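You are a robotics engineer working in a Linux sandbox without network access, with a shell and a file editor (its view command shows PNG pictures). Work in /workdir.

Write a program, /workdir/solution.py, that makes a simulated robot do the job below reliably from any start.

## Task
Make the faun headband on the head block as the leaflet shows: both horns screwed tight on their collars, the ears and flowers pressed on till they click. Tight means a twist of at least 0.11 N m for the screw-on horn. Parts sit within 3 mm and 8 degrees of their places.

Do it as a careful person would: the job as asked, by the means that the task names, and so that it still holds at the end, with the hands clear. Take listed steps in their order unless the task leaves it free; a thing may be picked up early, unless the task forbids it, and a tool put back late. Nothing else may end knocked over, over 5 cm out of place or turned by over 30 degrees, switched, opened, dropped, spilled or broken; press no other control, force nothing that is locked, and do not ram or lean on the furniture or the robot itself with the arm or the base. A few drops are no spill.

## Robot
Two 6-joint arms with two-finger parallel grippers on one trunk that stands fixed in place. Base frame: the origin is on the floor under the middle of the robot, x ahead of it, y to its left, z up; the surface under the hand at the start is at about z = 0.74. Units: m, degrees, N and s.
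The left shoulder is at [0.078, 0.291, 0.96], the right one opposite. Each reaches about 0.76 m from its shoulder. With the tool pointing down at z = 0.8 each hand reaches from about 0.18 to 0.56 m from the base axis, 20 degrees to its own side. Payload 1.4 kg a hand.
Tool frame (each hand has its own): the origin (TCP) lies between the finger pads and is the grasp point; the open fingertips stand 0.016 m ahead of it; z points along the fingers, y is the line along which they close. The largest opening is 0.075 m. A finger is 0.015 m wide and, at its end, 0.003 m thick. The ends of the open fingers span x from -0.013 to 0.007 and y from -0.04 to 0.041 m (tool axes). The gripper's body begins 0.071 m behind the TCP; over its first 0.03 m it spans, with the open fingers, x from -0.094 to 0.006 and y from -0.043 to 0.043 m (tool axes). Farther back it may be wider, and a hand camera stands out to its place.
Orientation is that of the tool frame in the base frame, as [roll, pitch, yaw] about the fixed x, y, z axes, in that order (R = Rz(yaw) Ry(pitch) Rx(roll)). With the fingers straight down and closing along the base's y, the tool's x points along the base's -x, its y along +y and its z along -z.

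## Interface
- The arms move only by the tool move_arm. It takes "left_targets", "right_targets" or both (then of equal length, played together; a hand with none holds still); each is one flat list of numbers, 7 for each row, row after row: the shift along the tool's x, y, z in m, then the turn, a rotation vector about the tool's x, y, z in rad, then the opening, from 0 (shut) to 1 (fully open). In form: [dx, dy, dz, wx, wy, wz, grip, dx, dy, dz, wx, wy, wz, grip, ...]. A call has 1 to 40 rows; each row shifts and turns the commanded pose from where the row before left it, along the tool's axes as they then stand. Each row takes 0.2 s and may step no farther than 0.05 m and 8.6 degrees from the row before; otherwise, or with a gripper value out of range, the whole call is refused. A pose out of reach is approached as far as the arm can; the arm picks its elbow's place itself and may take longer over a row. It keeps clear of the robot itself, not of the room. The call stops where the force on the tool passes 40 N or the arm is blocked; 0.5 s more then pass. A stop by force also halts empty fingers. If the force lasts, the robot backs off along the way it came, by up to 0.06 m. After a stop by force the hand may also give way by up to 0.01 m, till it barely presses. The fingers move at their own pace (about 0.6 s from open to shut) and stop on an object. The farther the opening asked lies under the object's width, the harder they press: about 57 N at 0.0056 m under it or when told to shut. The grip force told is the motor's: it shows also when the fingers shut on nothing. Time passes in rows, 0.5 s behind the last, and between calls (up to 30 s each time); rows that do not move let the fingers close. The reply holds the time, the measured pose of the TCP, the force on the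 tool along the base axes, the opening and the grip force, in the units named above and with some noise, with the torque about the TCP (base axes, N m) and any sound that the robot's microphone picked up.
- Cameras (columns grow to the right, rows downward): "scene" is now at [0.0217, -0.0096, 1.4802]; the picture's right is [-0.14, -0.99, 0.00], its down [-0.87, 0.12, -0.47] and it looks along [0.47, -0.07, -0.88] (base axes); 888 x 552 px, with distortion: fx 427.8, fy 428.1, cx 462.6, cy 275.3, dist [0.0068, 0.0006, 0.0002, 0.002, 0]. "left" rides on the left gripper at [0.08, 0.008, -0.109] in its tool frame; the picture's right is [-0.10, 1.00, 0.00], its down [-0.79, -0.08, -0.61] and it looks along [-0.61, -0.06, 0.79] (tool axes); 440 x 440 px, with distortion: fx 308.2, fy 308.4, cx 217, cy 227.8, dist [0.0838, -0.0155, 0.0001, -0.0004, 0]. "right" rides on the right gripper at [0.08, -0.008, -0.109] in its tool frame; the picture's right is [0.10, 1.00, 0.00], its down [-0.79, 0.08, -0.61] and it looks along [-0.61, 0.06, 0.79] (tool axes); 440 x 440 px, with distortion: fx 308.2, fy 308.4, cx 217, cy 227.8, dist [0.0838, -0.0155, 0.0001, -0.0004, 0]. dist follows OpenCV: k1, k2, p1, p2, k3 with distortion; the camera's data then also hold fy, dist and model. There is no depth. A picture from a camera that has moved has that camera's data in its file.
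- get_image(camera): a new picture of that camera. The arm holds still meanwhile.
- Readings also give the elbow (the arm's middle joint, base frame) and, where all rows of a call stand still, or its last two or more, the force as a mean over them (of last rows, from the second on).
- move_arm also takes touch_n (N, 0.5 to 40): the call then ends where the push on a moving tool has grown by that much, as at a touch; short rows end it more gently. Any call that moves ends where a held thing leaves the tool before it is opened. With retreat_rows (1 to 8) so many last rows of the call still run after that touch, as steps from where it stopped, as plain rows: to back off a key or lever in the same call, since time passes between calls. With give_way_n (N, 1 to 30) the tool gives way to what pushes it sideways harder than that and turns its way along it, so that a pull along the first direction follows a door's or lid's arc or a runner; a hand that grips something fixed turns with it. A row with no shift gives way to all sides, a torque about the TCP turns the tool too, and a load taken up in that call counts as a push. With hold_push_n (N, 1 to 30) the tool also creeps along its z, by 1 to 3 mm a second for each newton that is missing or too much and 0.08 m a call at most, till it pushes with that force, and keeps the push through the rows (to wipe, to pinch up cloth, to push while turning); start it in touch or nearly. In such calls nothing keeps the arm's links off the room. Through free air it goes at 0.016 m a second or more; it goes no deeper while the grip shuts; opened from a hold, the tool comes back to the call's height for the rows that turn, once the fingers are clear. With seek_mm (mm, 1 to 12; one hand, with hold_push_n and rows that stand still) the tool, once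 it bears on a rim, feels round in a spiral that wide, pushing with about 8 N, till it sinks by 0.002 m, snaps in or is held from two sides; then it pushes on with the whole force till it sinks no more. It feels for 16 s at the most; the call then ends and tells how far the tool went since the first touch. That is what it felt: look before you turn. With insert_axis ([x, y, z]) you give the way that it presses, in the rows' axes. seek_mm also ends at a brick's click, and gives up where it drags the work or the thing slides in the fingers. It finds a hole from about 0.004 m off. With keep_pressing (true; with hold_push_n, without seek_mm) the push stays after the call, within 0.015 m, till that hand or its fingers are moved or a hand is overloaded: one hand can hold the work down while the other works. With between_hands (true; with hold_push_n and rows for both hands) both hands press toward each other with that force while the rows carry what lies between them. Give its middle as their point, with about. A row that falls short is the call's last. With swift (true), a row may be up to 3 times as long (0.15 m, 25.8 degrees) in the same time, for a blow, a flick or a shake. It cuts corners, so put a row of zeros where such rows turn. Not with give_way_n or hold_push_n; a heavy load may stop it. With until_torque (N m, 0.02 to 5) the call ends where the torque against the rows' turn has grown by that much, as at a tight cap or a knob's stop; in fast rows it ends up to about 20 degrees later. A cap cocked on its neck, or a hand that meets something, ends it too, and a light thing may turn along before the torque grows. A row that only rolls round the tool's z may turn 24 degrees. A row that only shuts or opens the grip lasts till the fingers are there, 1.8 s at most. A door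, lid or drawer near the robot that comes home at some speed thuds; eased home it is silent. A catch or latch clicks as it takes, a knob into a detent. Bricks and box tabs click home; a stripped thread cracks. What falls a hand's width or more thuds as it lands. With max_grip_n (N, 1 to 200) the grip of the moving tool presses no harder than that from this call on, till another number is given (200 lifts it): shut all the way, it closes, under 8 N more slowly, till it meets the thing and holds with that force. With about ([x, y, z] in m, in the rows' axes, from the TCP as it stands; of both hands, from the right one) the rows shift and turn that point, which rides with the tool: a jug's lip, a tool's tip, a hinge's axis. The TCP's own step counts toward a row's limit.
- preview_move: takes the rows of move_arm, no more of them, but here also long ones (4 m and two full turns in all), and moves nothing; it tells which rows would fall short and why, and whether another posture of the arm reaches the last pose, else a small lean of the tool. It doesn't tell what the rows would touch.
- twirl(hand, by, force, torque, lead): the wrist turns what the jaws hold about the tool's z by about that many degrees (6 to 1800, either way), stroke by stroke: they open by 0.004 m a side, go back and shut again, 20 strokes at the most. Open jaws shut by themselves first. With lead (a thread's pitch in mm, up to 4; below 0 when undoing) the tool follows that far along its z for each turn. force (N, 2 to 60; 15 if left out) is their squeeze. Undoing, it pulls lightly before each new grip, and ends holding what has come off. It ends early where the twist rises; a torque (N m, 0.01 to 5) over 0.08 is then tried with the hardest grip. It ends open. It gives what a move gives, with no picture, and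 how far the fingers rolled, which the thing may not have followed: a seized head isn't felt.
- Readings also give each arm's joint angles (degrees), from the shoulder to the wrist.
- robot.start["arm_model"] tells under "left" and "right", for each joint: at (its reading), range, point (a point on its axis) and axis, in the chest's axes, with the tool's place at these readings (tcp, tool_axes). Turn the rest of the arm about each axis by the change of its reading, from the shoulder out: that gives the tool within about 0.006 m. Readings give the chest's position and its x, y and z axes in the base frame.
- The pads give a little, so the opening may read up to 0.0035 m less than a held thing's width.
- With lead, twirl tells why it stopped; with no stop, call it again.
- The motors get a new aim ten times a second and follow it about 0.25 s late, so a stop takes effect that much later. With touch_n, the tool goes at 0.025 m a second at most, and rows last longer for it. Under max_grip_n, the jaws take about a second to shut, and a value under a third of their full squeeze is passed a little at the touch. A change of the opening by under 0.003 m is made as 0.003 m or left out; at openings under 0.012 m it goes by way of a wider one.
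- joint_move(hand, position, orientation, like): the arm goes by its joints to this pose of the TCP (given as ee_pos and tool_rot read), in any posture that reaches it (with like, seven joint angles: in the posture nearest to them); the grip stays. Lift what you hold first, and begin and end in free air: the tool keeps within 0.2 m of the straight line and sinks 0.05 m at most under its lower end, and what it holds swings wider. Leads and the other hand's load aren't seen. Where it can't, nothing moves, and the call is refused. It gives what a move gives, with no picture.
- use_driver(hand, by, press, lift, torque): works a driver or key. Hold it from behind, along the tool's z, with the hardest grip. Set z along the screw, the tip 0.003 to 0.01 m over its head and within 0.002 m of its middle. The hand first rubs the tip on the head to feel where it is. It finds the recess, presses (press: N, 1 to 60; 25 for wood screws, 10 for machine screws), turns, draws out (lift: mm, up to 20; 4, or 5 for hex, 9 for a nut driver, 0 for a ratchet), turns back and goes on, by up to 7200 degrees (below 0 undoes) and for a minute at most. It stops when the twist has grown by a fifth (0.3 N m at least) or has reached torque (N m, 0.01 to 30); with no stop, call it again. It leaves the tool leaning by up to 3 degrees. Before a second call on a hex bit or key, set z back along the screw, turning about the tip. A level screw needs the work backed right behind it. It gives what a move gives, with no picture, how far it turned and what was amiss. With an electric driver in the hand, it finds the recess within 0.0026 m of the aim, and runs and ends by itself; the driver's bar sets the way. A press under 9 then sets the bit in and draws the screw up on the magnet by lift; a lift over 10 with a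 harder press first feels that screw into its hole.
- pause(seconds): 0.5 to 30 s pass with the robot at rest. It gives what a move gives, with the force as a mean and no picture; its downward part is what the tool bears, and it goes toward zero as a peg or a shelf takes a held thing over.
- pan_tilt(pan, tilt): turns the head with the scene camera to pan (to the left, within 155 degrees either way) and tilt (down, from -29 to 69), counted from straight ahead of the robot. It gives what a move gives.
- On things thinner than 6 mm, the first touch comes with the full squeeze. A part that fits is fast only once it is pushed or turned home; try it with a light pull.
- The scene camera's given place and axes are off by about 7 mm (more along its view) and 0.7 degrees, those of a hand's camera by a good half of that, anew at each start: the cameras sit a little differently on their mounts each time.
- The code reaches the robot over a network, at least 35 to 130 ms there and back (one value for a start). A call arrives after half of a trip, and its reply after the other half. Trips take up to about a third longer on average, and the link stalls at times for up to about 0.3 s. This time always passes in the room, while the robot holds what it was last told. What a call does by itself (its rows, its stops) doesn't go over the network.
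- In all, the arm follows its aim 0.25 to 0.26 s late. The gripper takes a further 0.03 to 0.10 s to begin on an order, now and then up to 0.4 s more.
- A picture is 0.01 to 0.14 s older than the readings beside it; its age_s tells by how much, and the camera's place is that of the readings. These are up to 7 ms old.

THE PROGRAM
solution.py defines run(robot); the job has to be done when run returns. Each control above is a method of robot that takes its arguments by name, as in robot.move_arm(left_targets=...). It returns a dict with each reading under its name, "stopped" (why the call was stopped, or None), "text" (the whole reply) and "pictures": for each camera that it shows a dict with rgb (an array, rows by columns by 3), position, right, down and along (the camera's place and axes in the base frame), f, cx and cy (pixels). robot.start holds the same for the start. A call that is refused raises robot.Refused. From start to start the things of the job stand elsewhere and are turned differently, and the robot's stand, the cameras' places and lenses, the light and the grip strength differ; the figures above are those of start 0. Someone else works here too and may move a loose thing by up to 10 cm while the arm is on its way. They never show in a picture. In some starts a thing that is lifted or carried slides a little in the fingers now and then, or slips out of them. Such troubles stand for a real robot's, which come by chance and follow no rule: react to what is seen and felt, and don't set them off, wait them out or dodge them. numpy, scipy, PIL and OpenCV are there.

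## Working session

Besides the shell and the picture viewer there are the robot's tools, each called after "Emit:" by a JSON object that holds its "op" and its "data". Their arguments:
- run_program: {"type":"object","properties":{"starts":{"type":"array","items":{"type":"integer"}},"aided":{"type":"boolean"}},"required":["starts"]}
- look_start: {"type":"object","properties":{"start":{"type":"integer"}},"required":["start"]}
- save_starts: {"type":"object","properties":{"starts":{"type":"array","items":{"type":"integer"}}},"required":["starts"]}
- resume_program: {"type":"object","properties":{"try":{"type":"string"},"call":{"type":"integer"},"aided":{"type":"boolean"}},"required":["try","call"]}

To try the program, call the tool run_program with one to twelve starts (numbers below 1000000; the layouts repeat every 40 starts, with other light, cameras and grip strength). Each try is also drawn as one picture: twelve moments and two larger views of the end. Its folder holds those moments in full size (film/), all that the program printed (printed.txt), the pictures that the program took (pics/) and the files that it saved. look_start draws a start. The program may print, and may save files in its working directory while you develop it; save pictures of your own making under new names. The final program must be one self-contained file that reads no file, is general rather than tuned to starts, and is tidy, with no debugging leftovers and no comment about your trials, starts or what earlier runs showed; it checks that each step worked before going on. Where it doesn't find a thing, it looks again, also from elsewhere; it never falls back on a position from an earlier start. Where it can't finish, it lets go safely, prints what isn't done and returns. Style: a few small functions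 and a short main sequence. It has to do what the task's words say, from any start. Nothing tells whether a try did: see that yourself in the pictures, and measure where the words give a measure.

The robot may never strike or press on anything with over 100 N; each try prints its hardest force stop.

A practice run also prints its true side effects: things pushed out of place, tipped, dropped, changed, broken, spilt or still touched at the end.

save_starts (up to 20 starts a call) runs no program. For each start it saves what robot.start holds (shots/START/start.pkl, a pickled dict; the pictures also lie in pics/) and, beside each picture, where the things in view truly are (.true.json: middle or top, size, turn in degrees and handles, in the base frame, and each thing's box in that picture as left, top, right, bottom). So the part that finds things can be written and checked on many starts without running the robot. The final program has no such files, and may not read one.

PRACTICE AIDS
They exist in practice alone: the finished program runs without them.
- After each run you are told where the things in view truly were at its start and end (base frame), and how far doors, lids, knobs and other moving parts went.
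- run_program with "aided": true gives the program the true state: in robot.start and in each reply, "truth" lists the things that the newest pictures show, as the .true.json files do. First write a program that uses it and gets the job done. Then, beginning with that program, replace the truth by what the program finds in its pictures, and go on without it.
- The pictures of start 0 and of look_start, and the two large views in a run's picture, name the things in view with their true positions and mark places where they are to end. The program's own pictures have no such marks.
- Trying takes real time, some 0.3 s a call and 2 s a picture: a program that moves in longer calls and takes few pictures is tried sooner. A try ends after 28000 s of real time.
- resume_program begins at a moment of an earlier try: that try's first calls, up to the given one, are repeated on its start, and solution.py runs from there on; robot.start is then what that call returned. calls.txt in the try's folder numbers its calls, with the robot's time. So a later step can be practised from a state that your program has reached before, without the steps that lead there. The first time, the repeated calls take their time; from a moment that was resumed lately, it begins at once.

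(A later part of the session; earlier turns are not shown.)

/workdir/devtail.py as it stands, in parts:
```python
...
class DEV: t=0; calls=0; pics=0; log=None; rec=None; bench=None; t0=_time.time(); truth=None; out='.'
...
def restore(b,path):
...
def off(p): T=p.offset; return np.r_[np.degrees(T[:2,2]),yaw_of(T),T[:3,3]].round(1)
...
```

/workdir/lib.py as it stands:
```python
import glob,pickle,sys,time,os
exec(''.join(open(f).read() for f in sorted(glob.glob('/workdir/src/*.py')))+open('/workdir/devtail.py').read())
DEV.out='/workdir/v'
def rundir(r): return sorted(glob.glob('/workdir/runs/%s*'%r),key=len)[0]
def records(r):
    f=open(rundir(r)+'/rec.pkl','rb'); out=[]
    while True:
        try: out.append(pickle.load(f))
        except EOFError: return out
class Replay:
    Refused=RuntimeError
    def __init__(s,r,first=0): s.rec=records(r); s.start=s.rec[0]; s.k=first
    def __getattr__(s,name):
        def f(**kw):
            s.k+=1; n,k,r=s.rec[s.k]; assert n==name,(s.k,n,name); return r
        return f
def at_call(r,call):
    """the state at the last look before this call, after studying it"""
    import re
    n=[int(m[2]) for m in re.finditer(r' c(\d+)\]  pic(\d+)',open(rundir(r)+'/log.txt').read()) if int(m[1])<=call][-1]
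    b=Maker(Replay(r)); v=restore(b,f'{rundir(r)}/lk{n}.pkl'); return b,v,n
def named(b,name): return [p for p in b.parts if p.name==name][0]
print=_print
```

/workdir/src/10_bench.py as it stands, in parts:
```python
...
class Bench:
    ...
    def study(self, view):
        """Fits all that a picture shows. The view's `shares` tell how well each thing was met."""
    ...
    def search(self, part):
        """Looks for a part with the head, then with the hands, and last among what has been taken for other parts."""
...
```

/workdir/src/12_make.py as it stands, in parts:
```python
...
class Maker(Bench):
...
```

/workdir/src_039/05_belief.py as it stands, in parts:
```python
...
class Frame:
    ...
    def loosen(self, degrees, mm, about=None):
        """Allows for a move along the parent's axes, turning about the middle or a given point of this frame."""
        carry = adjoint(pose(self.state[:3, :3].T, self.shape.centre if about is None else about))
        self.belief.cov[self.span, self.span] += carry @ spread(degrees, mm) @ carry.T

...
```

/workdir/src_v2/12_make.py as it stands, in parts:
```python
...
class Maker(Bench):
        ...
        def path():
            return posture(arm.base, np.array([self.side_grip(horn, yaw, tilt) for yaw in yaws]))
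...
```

```bash
cd /workdir && export OMP_NUM_THREADS=1; sleep 20; cat /tmp/f4.txt; cat devtail.py; grep -n "poke" runs/039_start*/log.txt runs/038_start*/log.txt | head -40
```

```text
hea73 col80 col77 hor227 hor177 ear293 ear184 pin94 pin85 dai100 dai93 

# ================================================================ development only
import pickle as _pk, time as _time, os as _os, traceback as _tb, zlib as _zl
np.set_printoptions(precision=2, suppress=True, linewidth=200)
class DEV: t=0; calls=0; pics=0; log=None; rec=None; bench=None; t0=_time.time(); truth=None; out='.'
def say(*a):
    if DEV.log is None: DEV.log=open(DEV.out+'/log.txt','w')
    print(f'[{DEV.t:6.1f} c{DEV.calls}]',*[round(float(x),2) if isinstance(x,(float,np.floating)) else x for x in a],file=DEV.log,flush=True)
def nm(x): return getattr(x,'name','board' if x.shape is BOARD else 'head')
class Cap(BaseException): pass
DEV.cap=125
class Spy:
    def __init__(s,robot): s.r=robot; s.start=robot.start; s.Refused=robot.Refused; DEV.rec=open('rec.pkl','wb'); _pk.dump(robot.start,DEV.rec)
    def __getattr__(s,name):
        def f(**kw):
            DEV.calls+=1
            if _time.time()-DEV.t0>DEV.cap*60: say('TIMECAP'); raise Cap()
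            try: r=getattr(s.r,name)(**kw)
            except s.Refused as e: say('REFUSED',name,e); _pk.dump((name,kw,str(e)),DEV.rec); raise
            DEV.t=r.get('t',DEV.t); DEV.last=r if name!='get_image' else getattr(DEV,'last',None); _pk.dump((name,kw,{k:v for k,v in r.items() if k not in('pictures','truth')}),DEV.rec); DEV.rec.flush()
            if name=='get_image': DEV.pics+=1; DEV.truth=r.get('truth')
            else:
                odd=[l for l in r['text'].splitlines() if not l.startswith(('t:','left_','right_','chest','head pan','right joints allow','left joints allow','stops so far'))]
                if odd or r['stopped']: say('  TEXT',name,r['stopped'],odd)
            return r
        return f
def overlay(b,v,sc=2):
    im=cv2.resize((255*(v.rgb[:,:,::-1]/255)**0.75).astype(np.uint8),None,fx=sc,fy=sc,interpolation=cv2.INTER_CUBIC)
    for t in [b.board,b.head,b.leaflet,*b.arms,*[p for p in b.parts if p.found]]:
        _,uv,n,ln,*_=v.outline(t.shape,t.pose,b.solids(t)); sh=getattr(v,'shares',{}).get(t,1)
        for p,nn,l in zip(uv,n,ln):
            d=nn[::-1]*[1,-1]*min(l,4)/4
            cv2.line(im,tuple(((p-d+.5)*sc*16-8).astype(int)),tuple(((p+d+.5)*sc*16-8).astype(int)),(255,255,0) if sh is None or sh>=.4 else (0,0,255),1,cv2.LINE_AA,4)
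    return np.ascontiguousarray(im if v.camera is b.scene else im[::-1,::-1])
def snap(b,v,tag=''):
    cv2.imwrite(f'{DEV.out}/o{DEV.pics:03d}{tag}.jpg',overlay(b,v),[1,85])
def wrap(cls,name,after=None,before=None):
    old=getattr(cls,name)
    def new(s,*a,**k):
        m=before(s,*a,**k) if before else None
        r=old(s,*a,**k)
        try: after and after(s,r,m,*a,**k)
        except Exception as e: say('DEVERROR',name,repr(e))
        return r
    setattr(cls,name,new)
def tw(T): t=to_twist(T); return np.r_[np.degrees(t[:3]),t[3:]].round(1)
def _look(s,v,m,*a,**k):
    cam=v.camera
    say(f' pic{DEV.pics}',cam.name,'fix',tw(inverse(m)@inverse(s.board.pose)@(cam.parent or cam).pose),' '.join(f'{nm(t).replace("left ","L").replace("right ","R")}:{x:.2f}' for t,x in v.shares.items() if x is not None)); snap(s,v)
    whole=v.paint(s.solids()); got={}
    for t,x in v.shares.items():
        if (x or 0)>0.65:
            own=v.paint([(t.shape,t.pose)])
            for c in set(t.shape.colours)-{'none'}:
                px=(v.tones-cam.tint)[(cv2.erode(np.uint8((own==NUMBER[c])&(whole==own)),np.ones((3,3)))>0)&(v.valid>0)]
                if len(px)>8: got[str(c)]=px[np.random.default_rng(0).integers(len(px),size=40)]
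    _pk.dump((cam.name,got),open(DEV.out+'/tones.pkl','ab'))
wrap(Bench,'study',_look,lambda s,v:inverse(s.board.pose)@(v.camera.parent or v.camera).pose)
wrap(Bench,'adopt',lambda s,r,m,fs:say(' adopt',[(p.name,*p.centre.round().tolist(),round(angle(p.pose[:3,2],Z))) for p in m if p.found],'missing',[p.name for p in m if not p.found],'top',max([f.score for f in fs],default=0)),lambda s,fs:[p for p in s.parts if not p.found])
wrap(Bench,'find_parts',lambda s,r,m,v:snap(s,v,'f'))
def _settle(s,r,m,T,point=(0,0,0),*a,**k): say('  settle',s.name,r,DEV.calls-m,apply(T,point)-apply(s.pose,point),tw(T@inverse(s.pose))[:3])
wrap(Arm,'settle',_settle,lambda *a,**k:DEV.calls)
def dump(b):
    fr=b.belief.frames; skip=('belief','robot','shape','kind','other','camera','span','host')
    return b.belief.cov,[{**{k:(fr.index(v) if k=='parent' and v else v) for k,v in f.__dict__.items() if k not in skip}} for f in fr]
def save(b,tag):
    _pk.dump(dump(b),open(f'{DEV.out}/ck{DEV.calls}.pkl','wb')); say('CHECKPOINT',tag)
def _picture(s,pic,m,cam):
    _pk.dump((*dump(s),cam.name,{**pic,'rgb':cv2.imencode('.jpg',pic['rgb'],[1,97,7,0x111111])[1]},DEV.truth),open(f'{DEV.out}/lk{DEV.pics}.pkl','wb'))
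wrap(Bench,'picture',_picture)
def restore(b,path):
    b.belief.cov,ds,*more=_pk.load(open(path,'rb')); fr=b.belief.frames
    for f,d in zip(fr,ds):
        f.__dict__.update({k:v for k,v in d.items() if k not in("stem","lag_weight","lag_sum")}); f.parent=None if d['parent'] is None else fr[d['parent']]
    for a in b.arms: a.shape=hand_shape(round(a.opening*4)/4)
    for p in b.parts: p.tried=p.__dict__.pop('mishaps',p.tried)
    for p in b.parts:
        p.shape=p.kind.shape
        if p.parent in b.arms and 'pinched' not in ds[fr.index(p)]: p.pinched=apply(inverse(p.state),PAD)
    nouns=[p.noun for p in b.parts]; b.parts.sort(key=lambda p:(nouns.index(p.noun),-p.seat[1,3]))
    if more:
        DEV.truth=more[2]; cam=[c for c in (b.scene,*[a.camera for a in b.arms]) if c.name==more[0]][0]
        return View({**more[1],'rgb':cv2.imdecode(more[1]['rgb'],1)},cam)
NAMES={'headband':'vine headband','collar':'moss collar','horn':'screw-on horn','left ear':'left faun ear','right ear':'right faun ear','pink rose':'pink rose','daisy':'white daisy','sunflower':'yellow sunflower','red rose':'red rose'}
def tname(p): return [v for k,v in NAMES.items() if p.name.endswith(k)][0]
def resumed(robot,run,call):
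    import glob
    d=sorted(glob.glob('/workdir/runs/%s*'%run),key=len)[0]
    class R: pass
    r=R(); r.start=_pk.load(open(d+'/rec.pkl','rb')); r.Refused=robot.Refused
    s=Spy(r); s.r=robot; b=Maker(s); restore(b,f'{d}/ck{call}.pkl'); DEV.calls=call; return b
def off(p): T=p.offset; return np.r_[np.degrees(T[:2,2]),yaw_of(T),T[:3,3]].round(1)
wrap(Arm,'fingers',lambda s,r,m,*a,**k:a[0]==0 and say('  fingers',s.name,a,'->',s.opening,DEV.last[s.name+'_finger_force']))
wrap(Planner,'plan',lambda s,r,m,*a,**k:say('PLAN',s.part.name,' | '.join(f'{l.arm.name} w{s.grasps.widths[l.grasp]} {s.grasps.tools[l.grasp][:3,2]} {l.where}' for l in r),round(yaw_of(r[-1].end))))
def _state(tag): return lambda s,r,m,*a,**k:say(tag,[p for p in a if isinstance(p,Part)][0].name,r,off([p for p in a if isinstance(p,Part)][0]),'band',off(s.band),'head',tw(s.head.state)[2:5])
for _n in('lower','is_home','has_arrived','press'): wrap(Maker,_n,_state(_n.upper()))
wrap(Maker,'pinch',None,lambda s,a,p,tool,*x:setattr(DEV,'tool',tool))
wrap(Maker,'grab',lambda s,r,m,p,*x:say('GRABBED',p.name,p.parent.name,tw(DEV.tool@p.state)))
wrap(Planner,'touch',lambda s,r,m,*x:say('TOUCH',s.part.name,r[0].name,r[2],r[1][:3,1:3].T.ravel()))
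wrap(Maker,'survey',lambda s,r,m:save(s,'survey')); wrap(Maker,'fit_on',lambda s,r,m,p:save(s,p.name+' cpu %d min %d'%(_time.process_time(),(_time.time()-DEV.t0)/60)))
wrap(Maker,'straighten',lambda s,r,m:say('STRAIGHT',off(s.band),[off(p)[5] for p in s.parts]))
wrap(Maker,'look_with_both',lambda s,r,m:[say('   off',off(p)) for p in s.parts if p.parent in s.arms])

def _push(s,*a,**k): DEV.pushing=True; return s.pose
def _pushed(s,r,m,pt,f,*a,**k): DEV.pushing=False; say('  pushed',f,apply(s.pose,pt)-apply(m,pt),tw(s.pose@inverse(m))[:3],"heard: snap"*s.clicked)
wrap(Arm,'push',_pushed,_push); DEV.pushing=False
wrap(Arm,'send',lambda s,r,m,*a,**k:DEV.pushing and say('   force',DEV.last[s.name+'_ft_force']))
def _w0(s,*a): DEV.tq=[]; return a[0].pose
def _w1(s,r,m,a,h,t): say('TWIST',t,r,DEV.tq,tw(inverse(m)@a.pose),a.opening); DEV.tq=None
DEV.tq=None; wrap(Maker,'withstands',_w1,_w0); wrap(Arm,'follow',lambda s,r,m,*a,**k:DEV.tq is not None and DEV.tq.append(s.torque[2]))
DEV.sh=[]; wrap(View,'fit',lambda s,r,m,t,o,least=0:least==NEVER and t.shape is HORN and DEV.sh.append('%d:%.2f'%(yaw_of(t.offset),r or 0)))
wrap(Maker,'has_arrived',lambda *a:(say('   horn as',*DEV.sh),DEV.sh.clear()))
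_print=print
def print(*a,**k):
    if 'file' in k: return _print(*a,**k)
    say('PRINT',*a,[f.name for f in _tb.extract_tb(__import__('sys').exc_info()[2]) if f.name!='new'][2:]); _print(*a)
runs/039_start60/log.txt:544:[2075.7 c842] PRINT left ear: the right arm finds no clear way ['poke', 'go', 'park', 'route']
```

```bash
cd /workdir && export OMP_NUM_THREADS=1; cat /tmp/f4.txt; grep -n -A9 "TOUCH.* ear" runs/039_start*/log.txt | cut -c1-190 | head -120
```

```text
hea73 col80 col77 hor227 hor177 ear293 ear184 pin94 pin85 dai100 dai93 sun147 red99 runs/039_start125/log.txt:455:[1579.8 c685] TOUCH left ear left 37 [ 0.   -0.46  0.89 -1.    0.    0.  ]
runs/039_start125/log.txt-456-[1600.8 c688]  pic173 left fix [-0.   0.1  0.   0.8 -0.2  0.1] board:0.87 Lear:0.93
runs/039_start125/log.txt-457-[1600.8 c688]   settle left True 0 [ 0.61 -0.66  1.59] [-0.5  0.2 -0.4]
runs/039_start125/log.txt-458-[1604.1 c691]  pic174 left fix [-0.   0.   0.1 -0.  -0.1 -0.1] board:0.80 Lear:0.79
runs/039_start125/log.txt-459-[1607.3 c693]   settle left True 2 [ 0.88  0.47 -0.5 ] [ 0.1 -0.3 -0.2]
runs/039_start125/log.txt-460-[1609.7 c694]   fingers left (0, 30) -> 0.0 38.7
runs/039_start125/log.txt-461-[1612.9 c696] PRINT left ear: the fingers missed it ['pick_up', 'grab', 'pinch']
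runs/039_start125/log.txt-462-[1625.0 c702]  pic175 left fix [ 0.  -0.   0.1 -0.  -0.2 -0.1] head:1.00 board:0.99 Lear:0.80
runs/039_start125/log.txt-463-[1628.9 c704]  pic176 left fix [-0.   0.2 -0.2  0.4  0.  -0.3] head:1.00 board:0.63 headband:0.93 Lear:0.49
runs/039_start125/log.txt-464-[1628.9 c704]  adopt [('left ear', 218.0, 288.0, 754.0, 90)] missing [] top 0.5
runs/039_start125/log.txt:465:[1628.9 c704] TOUCH left ear left 37 [-0.22 -0.45  0.86 -0.97  0.1  -0.2 ]
runs/039_start125/log.txt-466-[1651.7 c707]  pic177 left fix [-0.1  0.   0.1 -0.1  0.2 -0. ] board:0.95 Lear:0.96
runs/039_start125/log.txt-467-[1651.7 c707]   settle left True 0 [1.37 0.84 1.57] [-1.5 -0.3  0.2]
runs/039_start125/log.txt-468-[1654.9 c710]  pic178 left fix [-0.   0.1  0.2  0.  -0.2 -0. ] board:0.89 Lear:0.88
runs/039_start125/log.txt-469-[1662.7 c715]   settle left False 5 [-0.3   0.16 -0.97] [-0.1 -0.1  0.1]
runs/039_start125/log.txt-470-[1668.3 c716]   fingers left (0, 30) -> 18.3 25.9
runs/039_start125/log.txt-471-[1671.4 c718] PRINT left ear: the fingers missed it ['pick_up', 'grab', 'pinch']
runs/039_start125/log.txt-472-[1680.5 c722]  pic179 left fix [-0.  -0.   0.1 -0.2 -0.3  0.3] head:1.00 board:0.98 Lear:0.21
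runs/039_start125/log.txt-473-[1683.4 c724]  pic180 left fix [-0.   0.1 -0.1  0.1  0.2  0.2] head:1.00 board:0.94 Lear:0.22
runs/039_start125/log.txt-474-[1683.4 c724]  adopt [('left ear', 214.0, 285.0, 753.0, 87)] missing [] top 0.82
runs/039_start125/log.txt:475:[1683.4 c724] TOUCH left ear left 37 [-0.16 -0.68  0.71 -0.95 -0.1  -0.3 ]
runs/039_start125/log.txt-476-[1699.8 c727]  pic181 left fix [ 0. -0. -0. -0. -0. -0.] head:1.00 board:0.99 Lear:0.93
runs/039_start125/log.txt-477-[1699.8 c727]   settle left True 0 [-0.63  1.43  1.19] [-2.1  1.3  0.2]
runs/039_start125/log.txt-478-[1703.1 c730]  pic182 left fix [-0.   0.1  0.1  0.2 -0.2 -0. ] board:0.89 Lear:0.81
runs/039_start125/log.txt-479-[1707.7 c733]   settle left True 3 [ 0.35 -0.07 -0.21] [-0.  -0.1  0.6]
runs/039_start125/log.txt-480-[1709.7 c734]   fingers left (0, 30) -> 17.4 23.6
runs/039_start125/log.txt-481-[1712.8 c736] PRINT left ear: the fingers missed it ['pick_up', 'grab', 'pinch']
runs/039_start125/log.txt-482-[1724.6 c742]  pic183 left fix [-0.  -0.   0.2 -0.1 -0.3  0.2] head:1.00 board:1.00 Lear:0.34
runs/039_start125/log.txt-483-[1728.7 c744]  pic184 left fix [ 0.   0.  -0.   0.2 -0.1 -0.2] head:0.96 board:0.96 headband:0.81 Lear:0.30
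runs/039_start125/log.txt-484-[1728.7 c744]  adopt [('left ear', 209.0, 285.0, 752.0, 84)] missing [] top 0.63
runs/039_start125/log.txt:485:[1728.7 c744] TOUCH left ear left 37 [ 0.   -0.46  0.89 -0.97 -0.23 -0.12]
runs/039_start125/log.txt-486-[1741.9 c745] PRINT left ear: the left arm finds no clear way ['pick_up', 'grab', 'pinch', 'approach', 'go', 'route']
runs/039_start125/log.txt-487-[1756.5 c749]  pic185 left fix [ 0.   0.   0.  -0.  -0.3  0.1] head:1.00 board:0.99 Lear:0.88
runs/039_start125/log.txt-488-[1759.1 c751]  pic186 left fix [-0.  -0.  -0.1 -0.5  0.3 -0.1] board:0.99 Lear:0.93 Lpink rose:0.51
runs/039_start125/log.txt-489-[1759.1 c751]  adopt [('left ear', 209.0, 285.0, 752.0, 86)] missing [] top 0.86
runs/039_start125/log.txt-490-[1759.1 c751] PLAN left ear left w37 [-0.97 -0.23 -0.12] table | right w22 [-0.97  0.26  0.  ] air | left w37 [ 0.26 -0.86 -0.45] seat 0
runs/039_start125/log.txt-491-[1776.7 c754]  pic187 left fix [-0.   0.1  0.2  0.7 -0.2  0.2] board:0.77 Lear:0.52
runs/039_start125/log.txt-492-[1776.7 c754]   settle left True 0 [-0.47 -0.8   0.53] [0.4 0.1 0.2]
runs/039_start125/log.txt-493-[1780.1 c757]  pic188 left fix [ 0.  0.  0.  0.  0. -0.] board:0.21 Lear:0.20
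runs/039_start125/log.txt-494-[1784.8 c760]   settle left True 3 [-0.22  0.19  0.02] [ 0.1 -0.1 -0. ]
--
runs/039_start125/log.txt:543:[1974.3 c830] TOUCH left ear left 0 [-0.68  0.7  -0.22  0.25 -0.07 -0.97]
runs/039_start125/log.txt-544-[1990.2 c833]   fingers left (0,) -> 0.0 15.6
runs/039_start125/log.txt-545-[1990.2 c834]  pic211 left fix [-0.  -0.  -0.1 -0.2  0.3 -0. ] head:1.00 board:0.92 headband:0.91 Lcollar:0.50 Lhorn:0.74 Lear:0.80
runs/039_start125/log.txt-546-[1993.7 c837]  pic212 left fix [ 0.   0.  -0.1 -0.1  0.1 -0.2] head:0.92 board:0.93 headband:0.90 Lcollar:0.41 Lhorn:0.83 Lear:0.76
runs/039_start125/log.txt-547-[1997.0 c839]   settle left True 2 [-0.07  0.07 -0.41] [-0.   0.2  0.1]
runs/039_start125/log.txt-548-[2001.4 c841]    force [1.5, -0.2, 3.1]
runs/039_start125/log.txt-549-[2002.6 c842]    force [0.9, -0.4, 1.1]
runs/039_start125/log.txt-550-[2002.6 c842]   pushed [-0.02 -0.18 -2.99] [-0.74 -1.39 -0.06] [-0.1  0.1 -0.1] 
runs/039_start125/log.txt-551-[2005.2 c843]   TEXT move_arm None ['heard: snap']
runs/039_start125/log.txt-552-[2005.2 c843]    force [0.1, 1.3, 13.7]
--
runs/039_start125/log.txt:611:[2215.0 c930] TOUCH right ear right 0 [ 0.48  0.84  0.26  0.13  0.22 -0.97]
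runs/039_start125/log.txt-612-[2230.5 c933]   fingers right (0,) -> 0.0 13.9
runs/039_start125/log.txt-613-[2230.5 c934]  pic239 right fix [ 0.1 -0.1  0.1 -0.6 -0.2  0.6] head:0.96 board:0.79 headband:0.89 Lcollar:0.75 Rcollar:0.55 Rhorn:0.71 Rear:0.37 Rpink rose:1.0
runs/039_start125/log.txt-614-[2234.2 c937]  pic240 right fix [-0.  -0.  -0.   0.   0.1 -0.1] head:0.94 board:0.97 headband:0.87 Rcollar:0.56 Rhorn:0.71 Rear:0.31 Rpink rose:1.00 Rdaisy:0.91
runs/039_start125/log.txt-615-[2237.7 c939]   settle right True 2 [0.47 0.01 0.37] [ 0.4  0.1 -0.2]
runs/039_start125/log.txt-616-[2242.2 c941]    force [-0.1, -1.1, 3.2]
runs/039_start125/log.txt-617-[2243.4 c942]    force [-0.9, -1.9, 0.2]
runs/039_start125/log.txt-618-[2243.4 c942]   pushed [-0.01  0.17 -2.99] [ 0.81 -0.6   0.53] [ 0.1 -0.  -0. ] 
runs/039_start125/log.txt-619-[2246.0 c943]   TEXT move_arm None ['heard: snap']
runs/039_start125/log.txt-620-[2246.0 c943]    force [0.2, -1.2, 14.1]
--
runs/039_start136/log.txt:450:[1627.4 c642] TOUCH left ear left 0 [-0.68  0.7  -0.22  0.25 -0.07 -0.97]
runs/039_start136/log.txt-451-[1642.1 c645]   fingers left (0,) -> 0.0 41.9
runs/039_start136/log.txt-452-[1642.1 c646]  pic179 left fix [-0.  -0.   0.2  0.8 -0.3  0.1] head:0.88 board:0.93 headband:0.89 Lcollar:0.34 Lhorn:0.78 Lear:0.82 Lpink rose:0.72 sunflower:0.
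runs/039_start136/log.txt-453-[1645.5 c649]  pic180 left fix [ 0.   0.  -0.1 -0.2 -0.1 -0.1] head:0.87 board:0.88 headband:0.88 Lcollar:0.25 Lhorn:0.89 Lear:0.84 Lpink rose:0.37
runs/039_start136/log.txt-454-[1649.1 c651]   settle left True 2 [-0.03  0.47 -0.35] [ 0.3 -0.   0.2]
runs/039_start136/log.txt-455-[1653.5 c653]    force [3.2, 0.3, 4.7]
runs/039_start136/log.txt-456-[1654.7 c654]    force [1.1, -0.3, 0.5]
runs/039_start136/log.txt-457-[1654.7 c654]   pushed [-0.01 -0.18 -2.99] [-2.26 -1.61 -0.36] [ 0.  -0.2 -0.1] 
runs/039_start136/log.txt-458-[1657.3 c655]    force [-2.7, 1.3, 13.3]
runs/039_start136/log.txt-459-[1658.5 c656]    force [-0.9, 0.1, -1.0]
--
runs/039_start136/log.txt:482:[1684.5 c671] TOUCH left ear left 0 [ 0.95 -0.19  0.25  0.13 -0.48 -0.87]
runs/039_start136/log.txt-483-[1684.5 c671]   fingers left (0,) -> 0.0 42.4
runs/039_start136/log.txt-484-[1692.8 c672]   fingers left (0,) -> 0.0 42.1
runs/039_start136/log.txt-485-[1692.8 c673]  pic183 left fix [ 0.  -0.   0.1 -0.7 -0.1 -0.1] head:0.96 board:0.99 headband:0.95 Lcollar:0.80 Lhorn:0.94 Lear:0.63
runs/039_start136/log.txt-486-[1696.8 c676]  pic184 left fix [-0.   0.   0.  -0.1  0.1 -0.2] head:0.93 board:1.00 headband:0.92 Lcollar:0.83 Lhorn:0.84 Lear:0.58
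runs/039_start136/log.txt-487-[1700.7 c678]   settle left True 2 [0.39 0.63 0.43] [-0.1 -0.2  0.1]
runs/039_start136/log.txt-488-[1705.1 c680]    force [1.3, -0.2, 3.5]
runs/039_start136/log.txt-489-[1706.3 c681]    force [0.0, 0.5, -0.9]
runs/039_start136/log.txt-490-[1706.3 c681]   pushed [-0.01 -0.17 -3.  ] [-2.42 -3.4  -0.65] [-0.1 -0.2 -0.2] 
runs/039_start136/log.txt-491-[1708.9 c682]    force [-0.4, 0.3, 14.0]
--
runs/039_start136/log.txt:552:[1819.9 c746] TOUCH left ear left 0 [ 0.72  0.64 -0.25  0.13 -0.48 -0.87]
runs/039_start136/log.txt-553-[1833.1 c749]   fingers left (0,) -> 0.0 33.5
runs/039_start136/log.txt-554-[1833.1 c750]  pic210 left fix [-0.  -0.   0.1 -0.5 -0.4 -0.4] head:0.89 board:0.88 headband:0.86 Lcollar:0.93 Rcollar:0.53 Lhorn:0.67 Rhorn:0.55 Lear:0.77
runs/039_start136/log.txt-555-[1837.0 c753]  pic211 left fix [-0.   0.   0.  -0.3 -0.3 -0. ] head:0.93 board:0.95 headband:0.84 Lcollar:0.88 Rcollar:0.71 Lhorn:0.93 Rhorn:0.75 Lear:0.80
runs/039_start136/log.txt-556-[1839.3 c754]   settle left True 1 [-0.77 -0.04 -0.75] [-0.1  0.6 -0.4]
runs/039_start136/log.txt-557-[1843.8 c756]    force [0.0, 0.2, 3.0]
runs/039_start136/log.txt-558-[1845.0 c757]    force [-1.2, 1.0, -0.3]
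runs/039_start136/log.txt-559-[1845.0 c757]   pushed [-0.01 -0.17 -3.  ] [-0.7  -0.84  0.11] [-0.1 -0.2  0.2] 
runs/039_start136/log.txt-560-[1847.6 c758]    force [0.7, 1.1, 13.7]
runs/039_start136/log.txt-561-[1848.8 c759]    force [1.0, 0.2, 0.9]
--
runs/039_start136/log.txt:577:[1871.7 c771] TOUCH right ear right 22 [-0.06  0.22 -0.97 -0.97 -0.26  0.  ]
runs/039_start136/log.txt-578-[1894.2 c774]  pic216 right fix [-0.1 -0.1 -0.  -0.6  0.4 -0.2] head:0.65 board:0.79 Rear:0.90 Ldaisy:0.53
runs/039_start136/log.txt-579-[1894.2 c774]   settle right True 0 [-1.95  1.45  0.41] [-0.8  0.7  0.5]
runs/039_start136/log.txt-580-[1897.5 c777]  pic217 right fix [ 0.1  0.   0.1  0.4 -0.3 -0.2] board:0.86 Rear:0.81
runs/039_start136/log.txt-581-[1902.1 c780]   settle right True 3 [ 0.79  0.56 -0.63] [-0.1  0.5  0.1]
runs/039_start136/log.txt-582-[1903.5 c781]   fingers right (0, 30) -> 21.7 29.1
runs/039_start136/log.txt-583-[1905.5 c783]  pic218 right fix [ 0.  -0.   0.1 -0.  -0.2 -0.2] head:1.00 board:0.76 Rear:0.96 Rpink rose:0.90
runs/039_start136/log.txt-584-[1905.5 c783] GRABBED right ear right [ 8.6  1.8 -0.4 -2.4 -2.  -0.8]
runs/039_start136/log.txt-585-[1905.5 c783] PLAN right ear right w22 [-0.96 -0.27  0.01] air | left w37 [ 0.87  0.44 -0.23] seat 0
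runs/039_start136/log.txt-586-[1924.1 c785]  pic219 right fix [ 0.  -0.1 -0.3 -0.3 -0.3 -0.5] head:0.95 headband:0.85 Lcollar:0.80 Rcollar:0.68 Lhorn:0.89 Rhorn:0.77 Rear:0.90
--
runs/039_start136/log.txt:643:[2120.5 c872] TOUCH right ear right 0 [ 0.68  0.68  0.26  0.18  0.18 -0.97]
runs/039_start136/log.txt-644-[2134.1 c874]   fingers right (0,) -> 0.0 43.8
runs/039_start136/log.txt-645-[2139.8 c875]   fingers right (0,) -> 0.0 42.9
runs/039_start136/log.txt-646-[2139.8 c876]  pic246 right fix [-0.1 -0.1  0.  -0.1  0.4 -0.6] head:0.93 board:0.96 headband:0.92 Lcollar:0.68 Rcollar:0.59 Rhorn:0.63 Rear:0.82 Rpink rose:0.7
runs/039_start136/log.txt-647-[2143.4 c879]  pic247 right fix [ 0.   0.  -0.1  1.  -0.   0.3] head:0.91 board:0.95 headband:0.92 Rcollar:0.52 Rhorn:0.71 Rear:0.81 Rpink rose:0.83
runs/039_start136/log.txt-648-[2145.6 c880]   settle right True 1 [ 0.87  0.22 -0.24] [0.3 0.2 0.2]
runs/039_start136/log.txt-649-[2150.0 c882]    force [-0.4, -0.2, 2.7]
runs/039_start136/log.txt-650-[2151.2 c883]    force [1.8, 0.5, 1.5]
runs/039_start136/log.txt-651-[2151.2 c883]   pushed [-0.    0.18 -2.99] [ 0.05 -0.3  -0.21] [ 0.1  0.1 -0. ] 
runs/039_start136/log.txt-652-[2153.8 c884]   TEXT move_arm None ['heard: snap']
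--
runs/039_start248/log.txt:554:[2041.3 c845] TOUCH left ear left 0 [-0.48  0.84 -0.26  0.13 -0.22 -0.97]
runs/039_start248/log.txt-555-[2056.1 c848]   fingers left (0,) -> 0.0 29.7
```

```bash
cd /workdir && export OMP_NUM_THREADS=1; cat /tmp/f4.txt; echo; cat > /tmp/w.py <<'E'
import sys; sys.path.insert(0,'/workdir')
from lib import *
import re,glob
for d in sorted(glob.glob('/workdir/runs/039_start*')):
    L=open(d+'/log.txt').read().splitlines(); r=d.split('/')[-1]
    for i,l in enumerate(L):
        m=re.search(r'TOUCH (\w+ ear) (\w+) 0 ',l)
        if not m: continue
        ns=[int(x[1]) for x in (re.search(r' pic(\d+) ',k) for k in L[i+1:i+6]) if x][:2]
        out=[]
        for n in ns:
            b=Maker(Replay(r)); v=restore(b,f'{d}/lk{n}.pkl'); e=named(b,m[1]); o0=off(e)
            e.loosen((2,1,3),0.2,5*Z); DEV.pics=n; v=b.study(v)
            out.append(f'{n} {o0[:3]} -> {off(e)} {v.shares.get(e)}')
        print(r,m[1],' | '.join(out))
E
python /tmp/w.py
```

```text
hea73 col80 col77 hor227 hor177 ear293 ear184 pin94 pin85 dai100 dai93 sun147 red99 | 4 t 1766 looks 254 cpu 245

039_start125 left ear 211 [-0.4  5.5  1.1] -> [-0.6  5.3  0.3 -0.1 -0.1  2.2] 0.7743469932664142 | 212 [-0.5  5.4  1. ] -> [ 0.4  5.3  0.8 -0.2 -0.   2.2] 0.8026721216135003
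039_start125 right ear 239 [-0.2  0.4  0.7] -> [-0.6  0.6  8.2  0.3 -0.2  1.5] 0.8074891366553232 | 240 [-0.3  0.3  0.6] -> [-0.1  1.6  6.9  0.2 -0.1  1.4] 0.7937825113613457
039_start136 left ear 179 [0.  5.5 1.8] -> [-0.6  5.4  0.9 -0.1  0.1  2.2] 0.800401139700968 | 180 [-0.4  5.5  1.7] -> [-0.   5.4  0.9 -0.2  0.   2.1] 0.7824109270734175
039_start136 left ear 183 [-0.6  5.6  1.4] -> [-0.9  6.1 -1.   0.  -0.3  2.6] 0.6512107051983987 | 184 [-0.5  6.6  0.9] -> [-0.4  6.8  0.1  0.3 -0.4  2.4] 0.6411232760975318
039_start136 left ear 210 [1.  4.5 1.8] -> [ 0.6  6.1 -0.  -0.1 -0.2  1.9] 0.8598664370089788 | 211 [-0.1  5.7  0.9] -> [ 0.9  6.   0.2 -0.1 -0.1  2.1] 0.8440535398563099
039_start136 right ear 246 [-2.   0.6  0.5] -> [-1.   0.8  0.1  0.  -0.4  1.7] 0.8267423414034717 | 247 [-1.1  0.6 -0.5] -> [ 0.   1.  -0.7 -0.  -0.4  1.7] 0.8666914286673583
039_start248 left ear 209 [0.1 4.8 1.1] -> [-0.3  5.6  0.1 -0.2  0.   2.2] 0.8553603079199028 | 210 [-0.3  4.9  1.3] -> [ 0.   4.9  0.8 -0.3  0.1  2.2] 0.8520939436382723
039_start248 right ear 239 [0.3 0.6 1.3] -> [ 0.2  0.3  2.7 -0.2 -0.3  1.3] 0.8032076182351869 | 240 [0.2 0.7 1.5] -> [ 1.1  0.9  1.9 -0.3 -0.5  1.3] 0.7990764022787077
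039_start59 left ear 181 [0.6 5.5 1.2] -> [ 0.4  5.7  0.3 -0.1 -0.2  2.2] 0.7911625543350068 | 182 [0.4 5.5 1.2] -> [ 1.5  5.7  0.8 -0.3 -0.1  2.2] 0.8229827115633878
039_start59 right ear 211 [-1.2  0.4  0.2] -> [-0.2  0.8 -0.2  0.5 -0.3  1.7] 0.8197099629179886 | 212 [-0.8  0.5  0. ] -> [ 0.3  0.9 -0.4  0.3 -0.2  1.7] 0.8177294527965613
039_start60 left ear 224 [1.4 5.2 2.3] -> [-0.5  6.3  0.1  0.  -0.1  2.6] 0.6184574286214541
039_start60 left ear 224 [1.4 5.2 2.3] -> [-0.5  6.3  0.1  0.  -0.1  2.6] 0.6184574286214541 | 225 [-0.4  6.   1.3] -> [-1.   6.5  0.2  0.3 -0.1  2.9] 0.6606444372308198
039_start60 right ear 248 [1.  0.2 1.8] -> [ 0.5  0.3 -0.7 -0.3 -0.6  1.4] 0.7343306247686563 | 249 [-0.9  0.4 -0.4] -> [ 0.2  0.6 -0.6 -0.1 -0.5  1.4] 0.7380151236243292
039_start61 left ear 179 [0.2 5.6 1.4] -> [-0.4  5.4  0.9 -0.3 -0.2  2. ] 0.7571398630055419 | 180 [-0.2  5.6  1.5] -> [ 0.2  5.8  0.9 -0.3 -0.2  2.1] 0.7511499506558013
039_start61 right ear 210 [-0.8  0.6  0.2] -> [-0.3  0.4  2.4 -0.4  0.1  1.6] 0.6943489421730858 | 211 [-0.3  0.7  1. ] -> [ 0.7  1.4  1.2 -0.6  0.1  1.5] 0.657585404908157
039_start62 left ear 195 [0.1 4.9 1.9] -> [-0.6  5.   0.6  0.  -0.1  1.8] 0.8414963000141507 | 196 [-0.4  4.8  1.7] -> [ 1.5  2.4  0.1 -0.2  0.2  1.8] 0.81260162627314
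039_start62 right ear 225 [-1.7  0.2 -1. ] -> [-1.   0.6 -1.1  0.2 -0.3  1.8] 0.7834722560379526 | 226 [-1.2  0.3 -1.1] -> [-0.4  0.7 -1.2  0.  -0.1  1.6] 0.854746103700562
039_start63 left ear 184 [0.7 5.3 1.2] -> [ 0.2  5.5  0.1 -0.1 -0.1  2.2] 0.7717655752350837 | 185 [0.3 5.3 1.2] -> [ 1.5  5.8  0.7 -0.2 -0.1  2.2] 0.8368092530218686
039_start63 right ear 214 [-0.2  0.5  0.3] -> [-0.6  1.4  1.4  0.1 -0.3  1.5] 0.7661651723350626 | 215 [-0.3  0.5  0.4] -> [-0.2  0.5  1.5  0.  -0.1  1.4] 0.8222390853928222
039_start84 left ear 206 [-0.7  5.8  0.5] -> [-0.9  5.6  0.1  0.1 -0.2  2.3] 0.694535665178303 | 207 [-0.8  5.8  0.5] -> [ 0.4  4.8  0.1 -0.1 -0.1  2.2] 0.740557252003945
039_start84 right ear 236 [-0.5  0.6  0.2] -> [-0.5  0.1  2.  -0.2 -0.4  1.8] 0.8028757138992679 | 237 [-0.6  0.6  0.7] -> [ 0.3  1.   0.6 -0.3 -0.5  1.7] 0.7306845952669195
039_start85 left ear 188 [1.  5.2 1.7] -> [ 0.1  5.3  0.4 -0.2 -0.2  2. ] 0.841846497067752 | 189 [0.3 5.2 1.4] -> [ 1.   5.7  0.7 -0.2 -0.2  2. ] 0.8367106033161836
039_start85 right ear 220 [-0.4  0.7 -0. ] -> [-0.5  0.7  2.4  0.2 -0.2  1.2] 0.8861239443795409 | 221 [-0.9  0.8  0.8] -> [-0.4  1.   2.   0.2 -0.1  1.2] 0.8482953337636043
039_start96 left ear 190 [1.6 5.1 2.1] -> [ 0.8  5.7  1.1 -0.3 -0.3  1.7] 0.7900335868530248 | 191 [1.1 5.1 2.4] -> [ 1.5  5.6  1.4 -0.4 -0.2  1.8] 0.7978745936870387
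039_start96 right ear 214 [0.5 0.5 0.6] -> [-0.4  0.  -0.1 -0.5 -0.2  1.4] 0.8467722304085072 | 215 [-0.8  0.6 -0.9] -> [-0.2  0.3 -0.8 -0.5 -0.1  1.4] 0.6808728104482578
039_start98 left ear 187 [0.  5.6 1. ] -> [-0.1  5.5  0.5 -0.3 -0.1  2.6] 0.7165960787906134 | 188 [0.  5.6 1.1] -> [ 1.4  4.7 -0.1 -0.5 -0.1  2.6] 0.6645347104418794
039_start98 right ear 217 [-1.1  0.2 -0.3] -> [-0.9  0.2  0.4 -0.2 -0.2  1.6] 0.7478736655966606 | 218 [-1.   0.3 -0.3] -> [-0.2  0.8 -0.2 -0.3 -0.2  1.6] 0.7566472406421408
```

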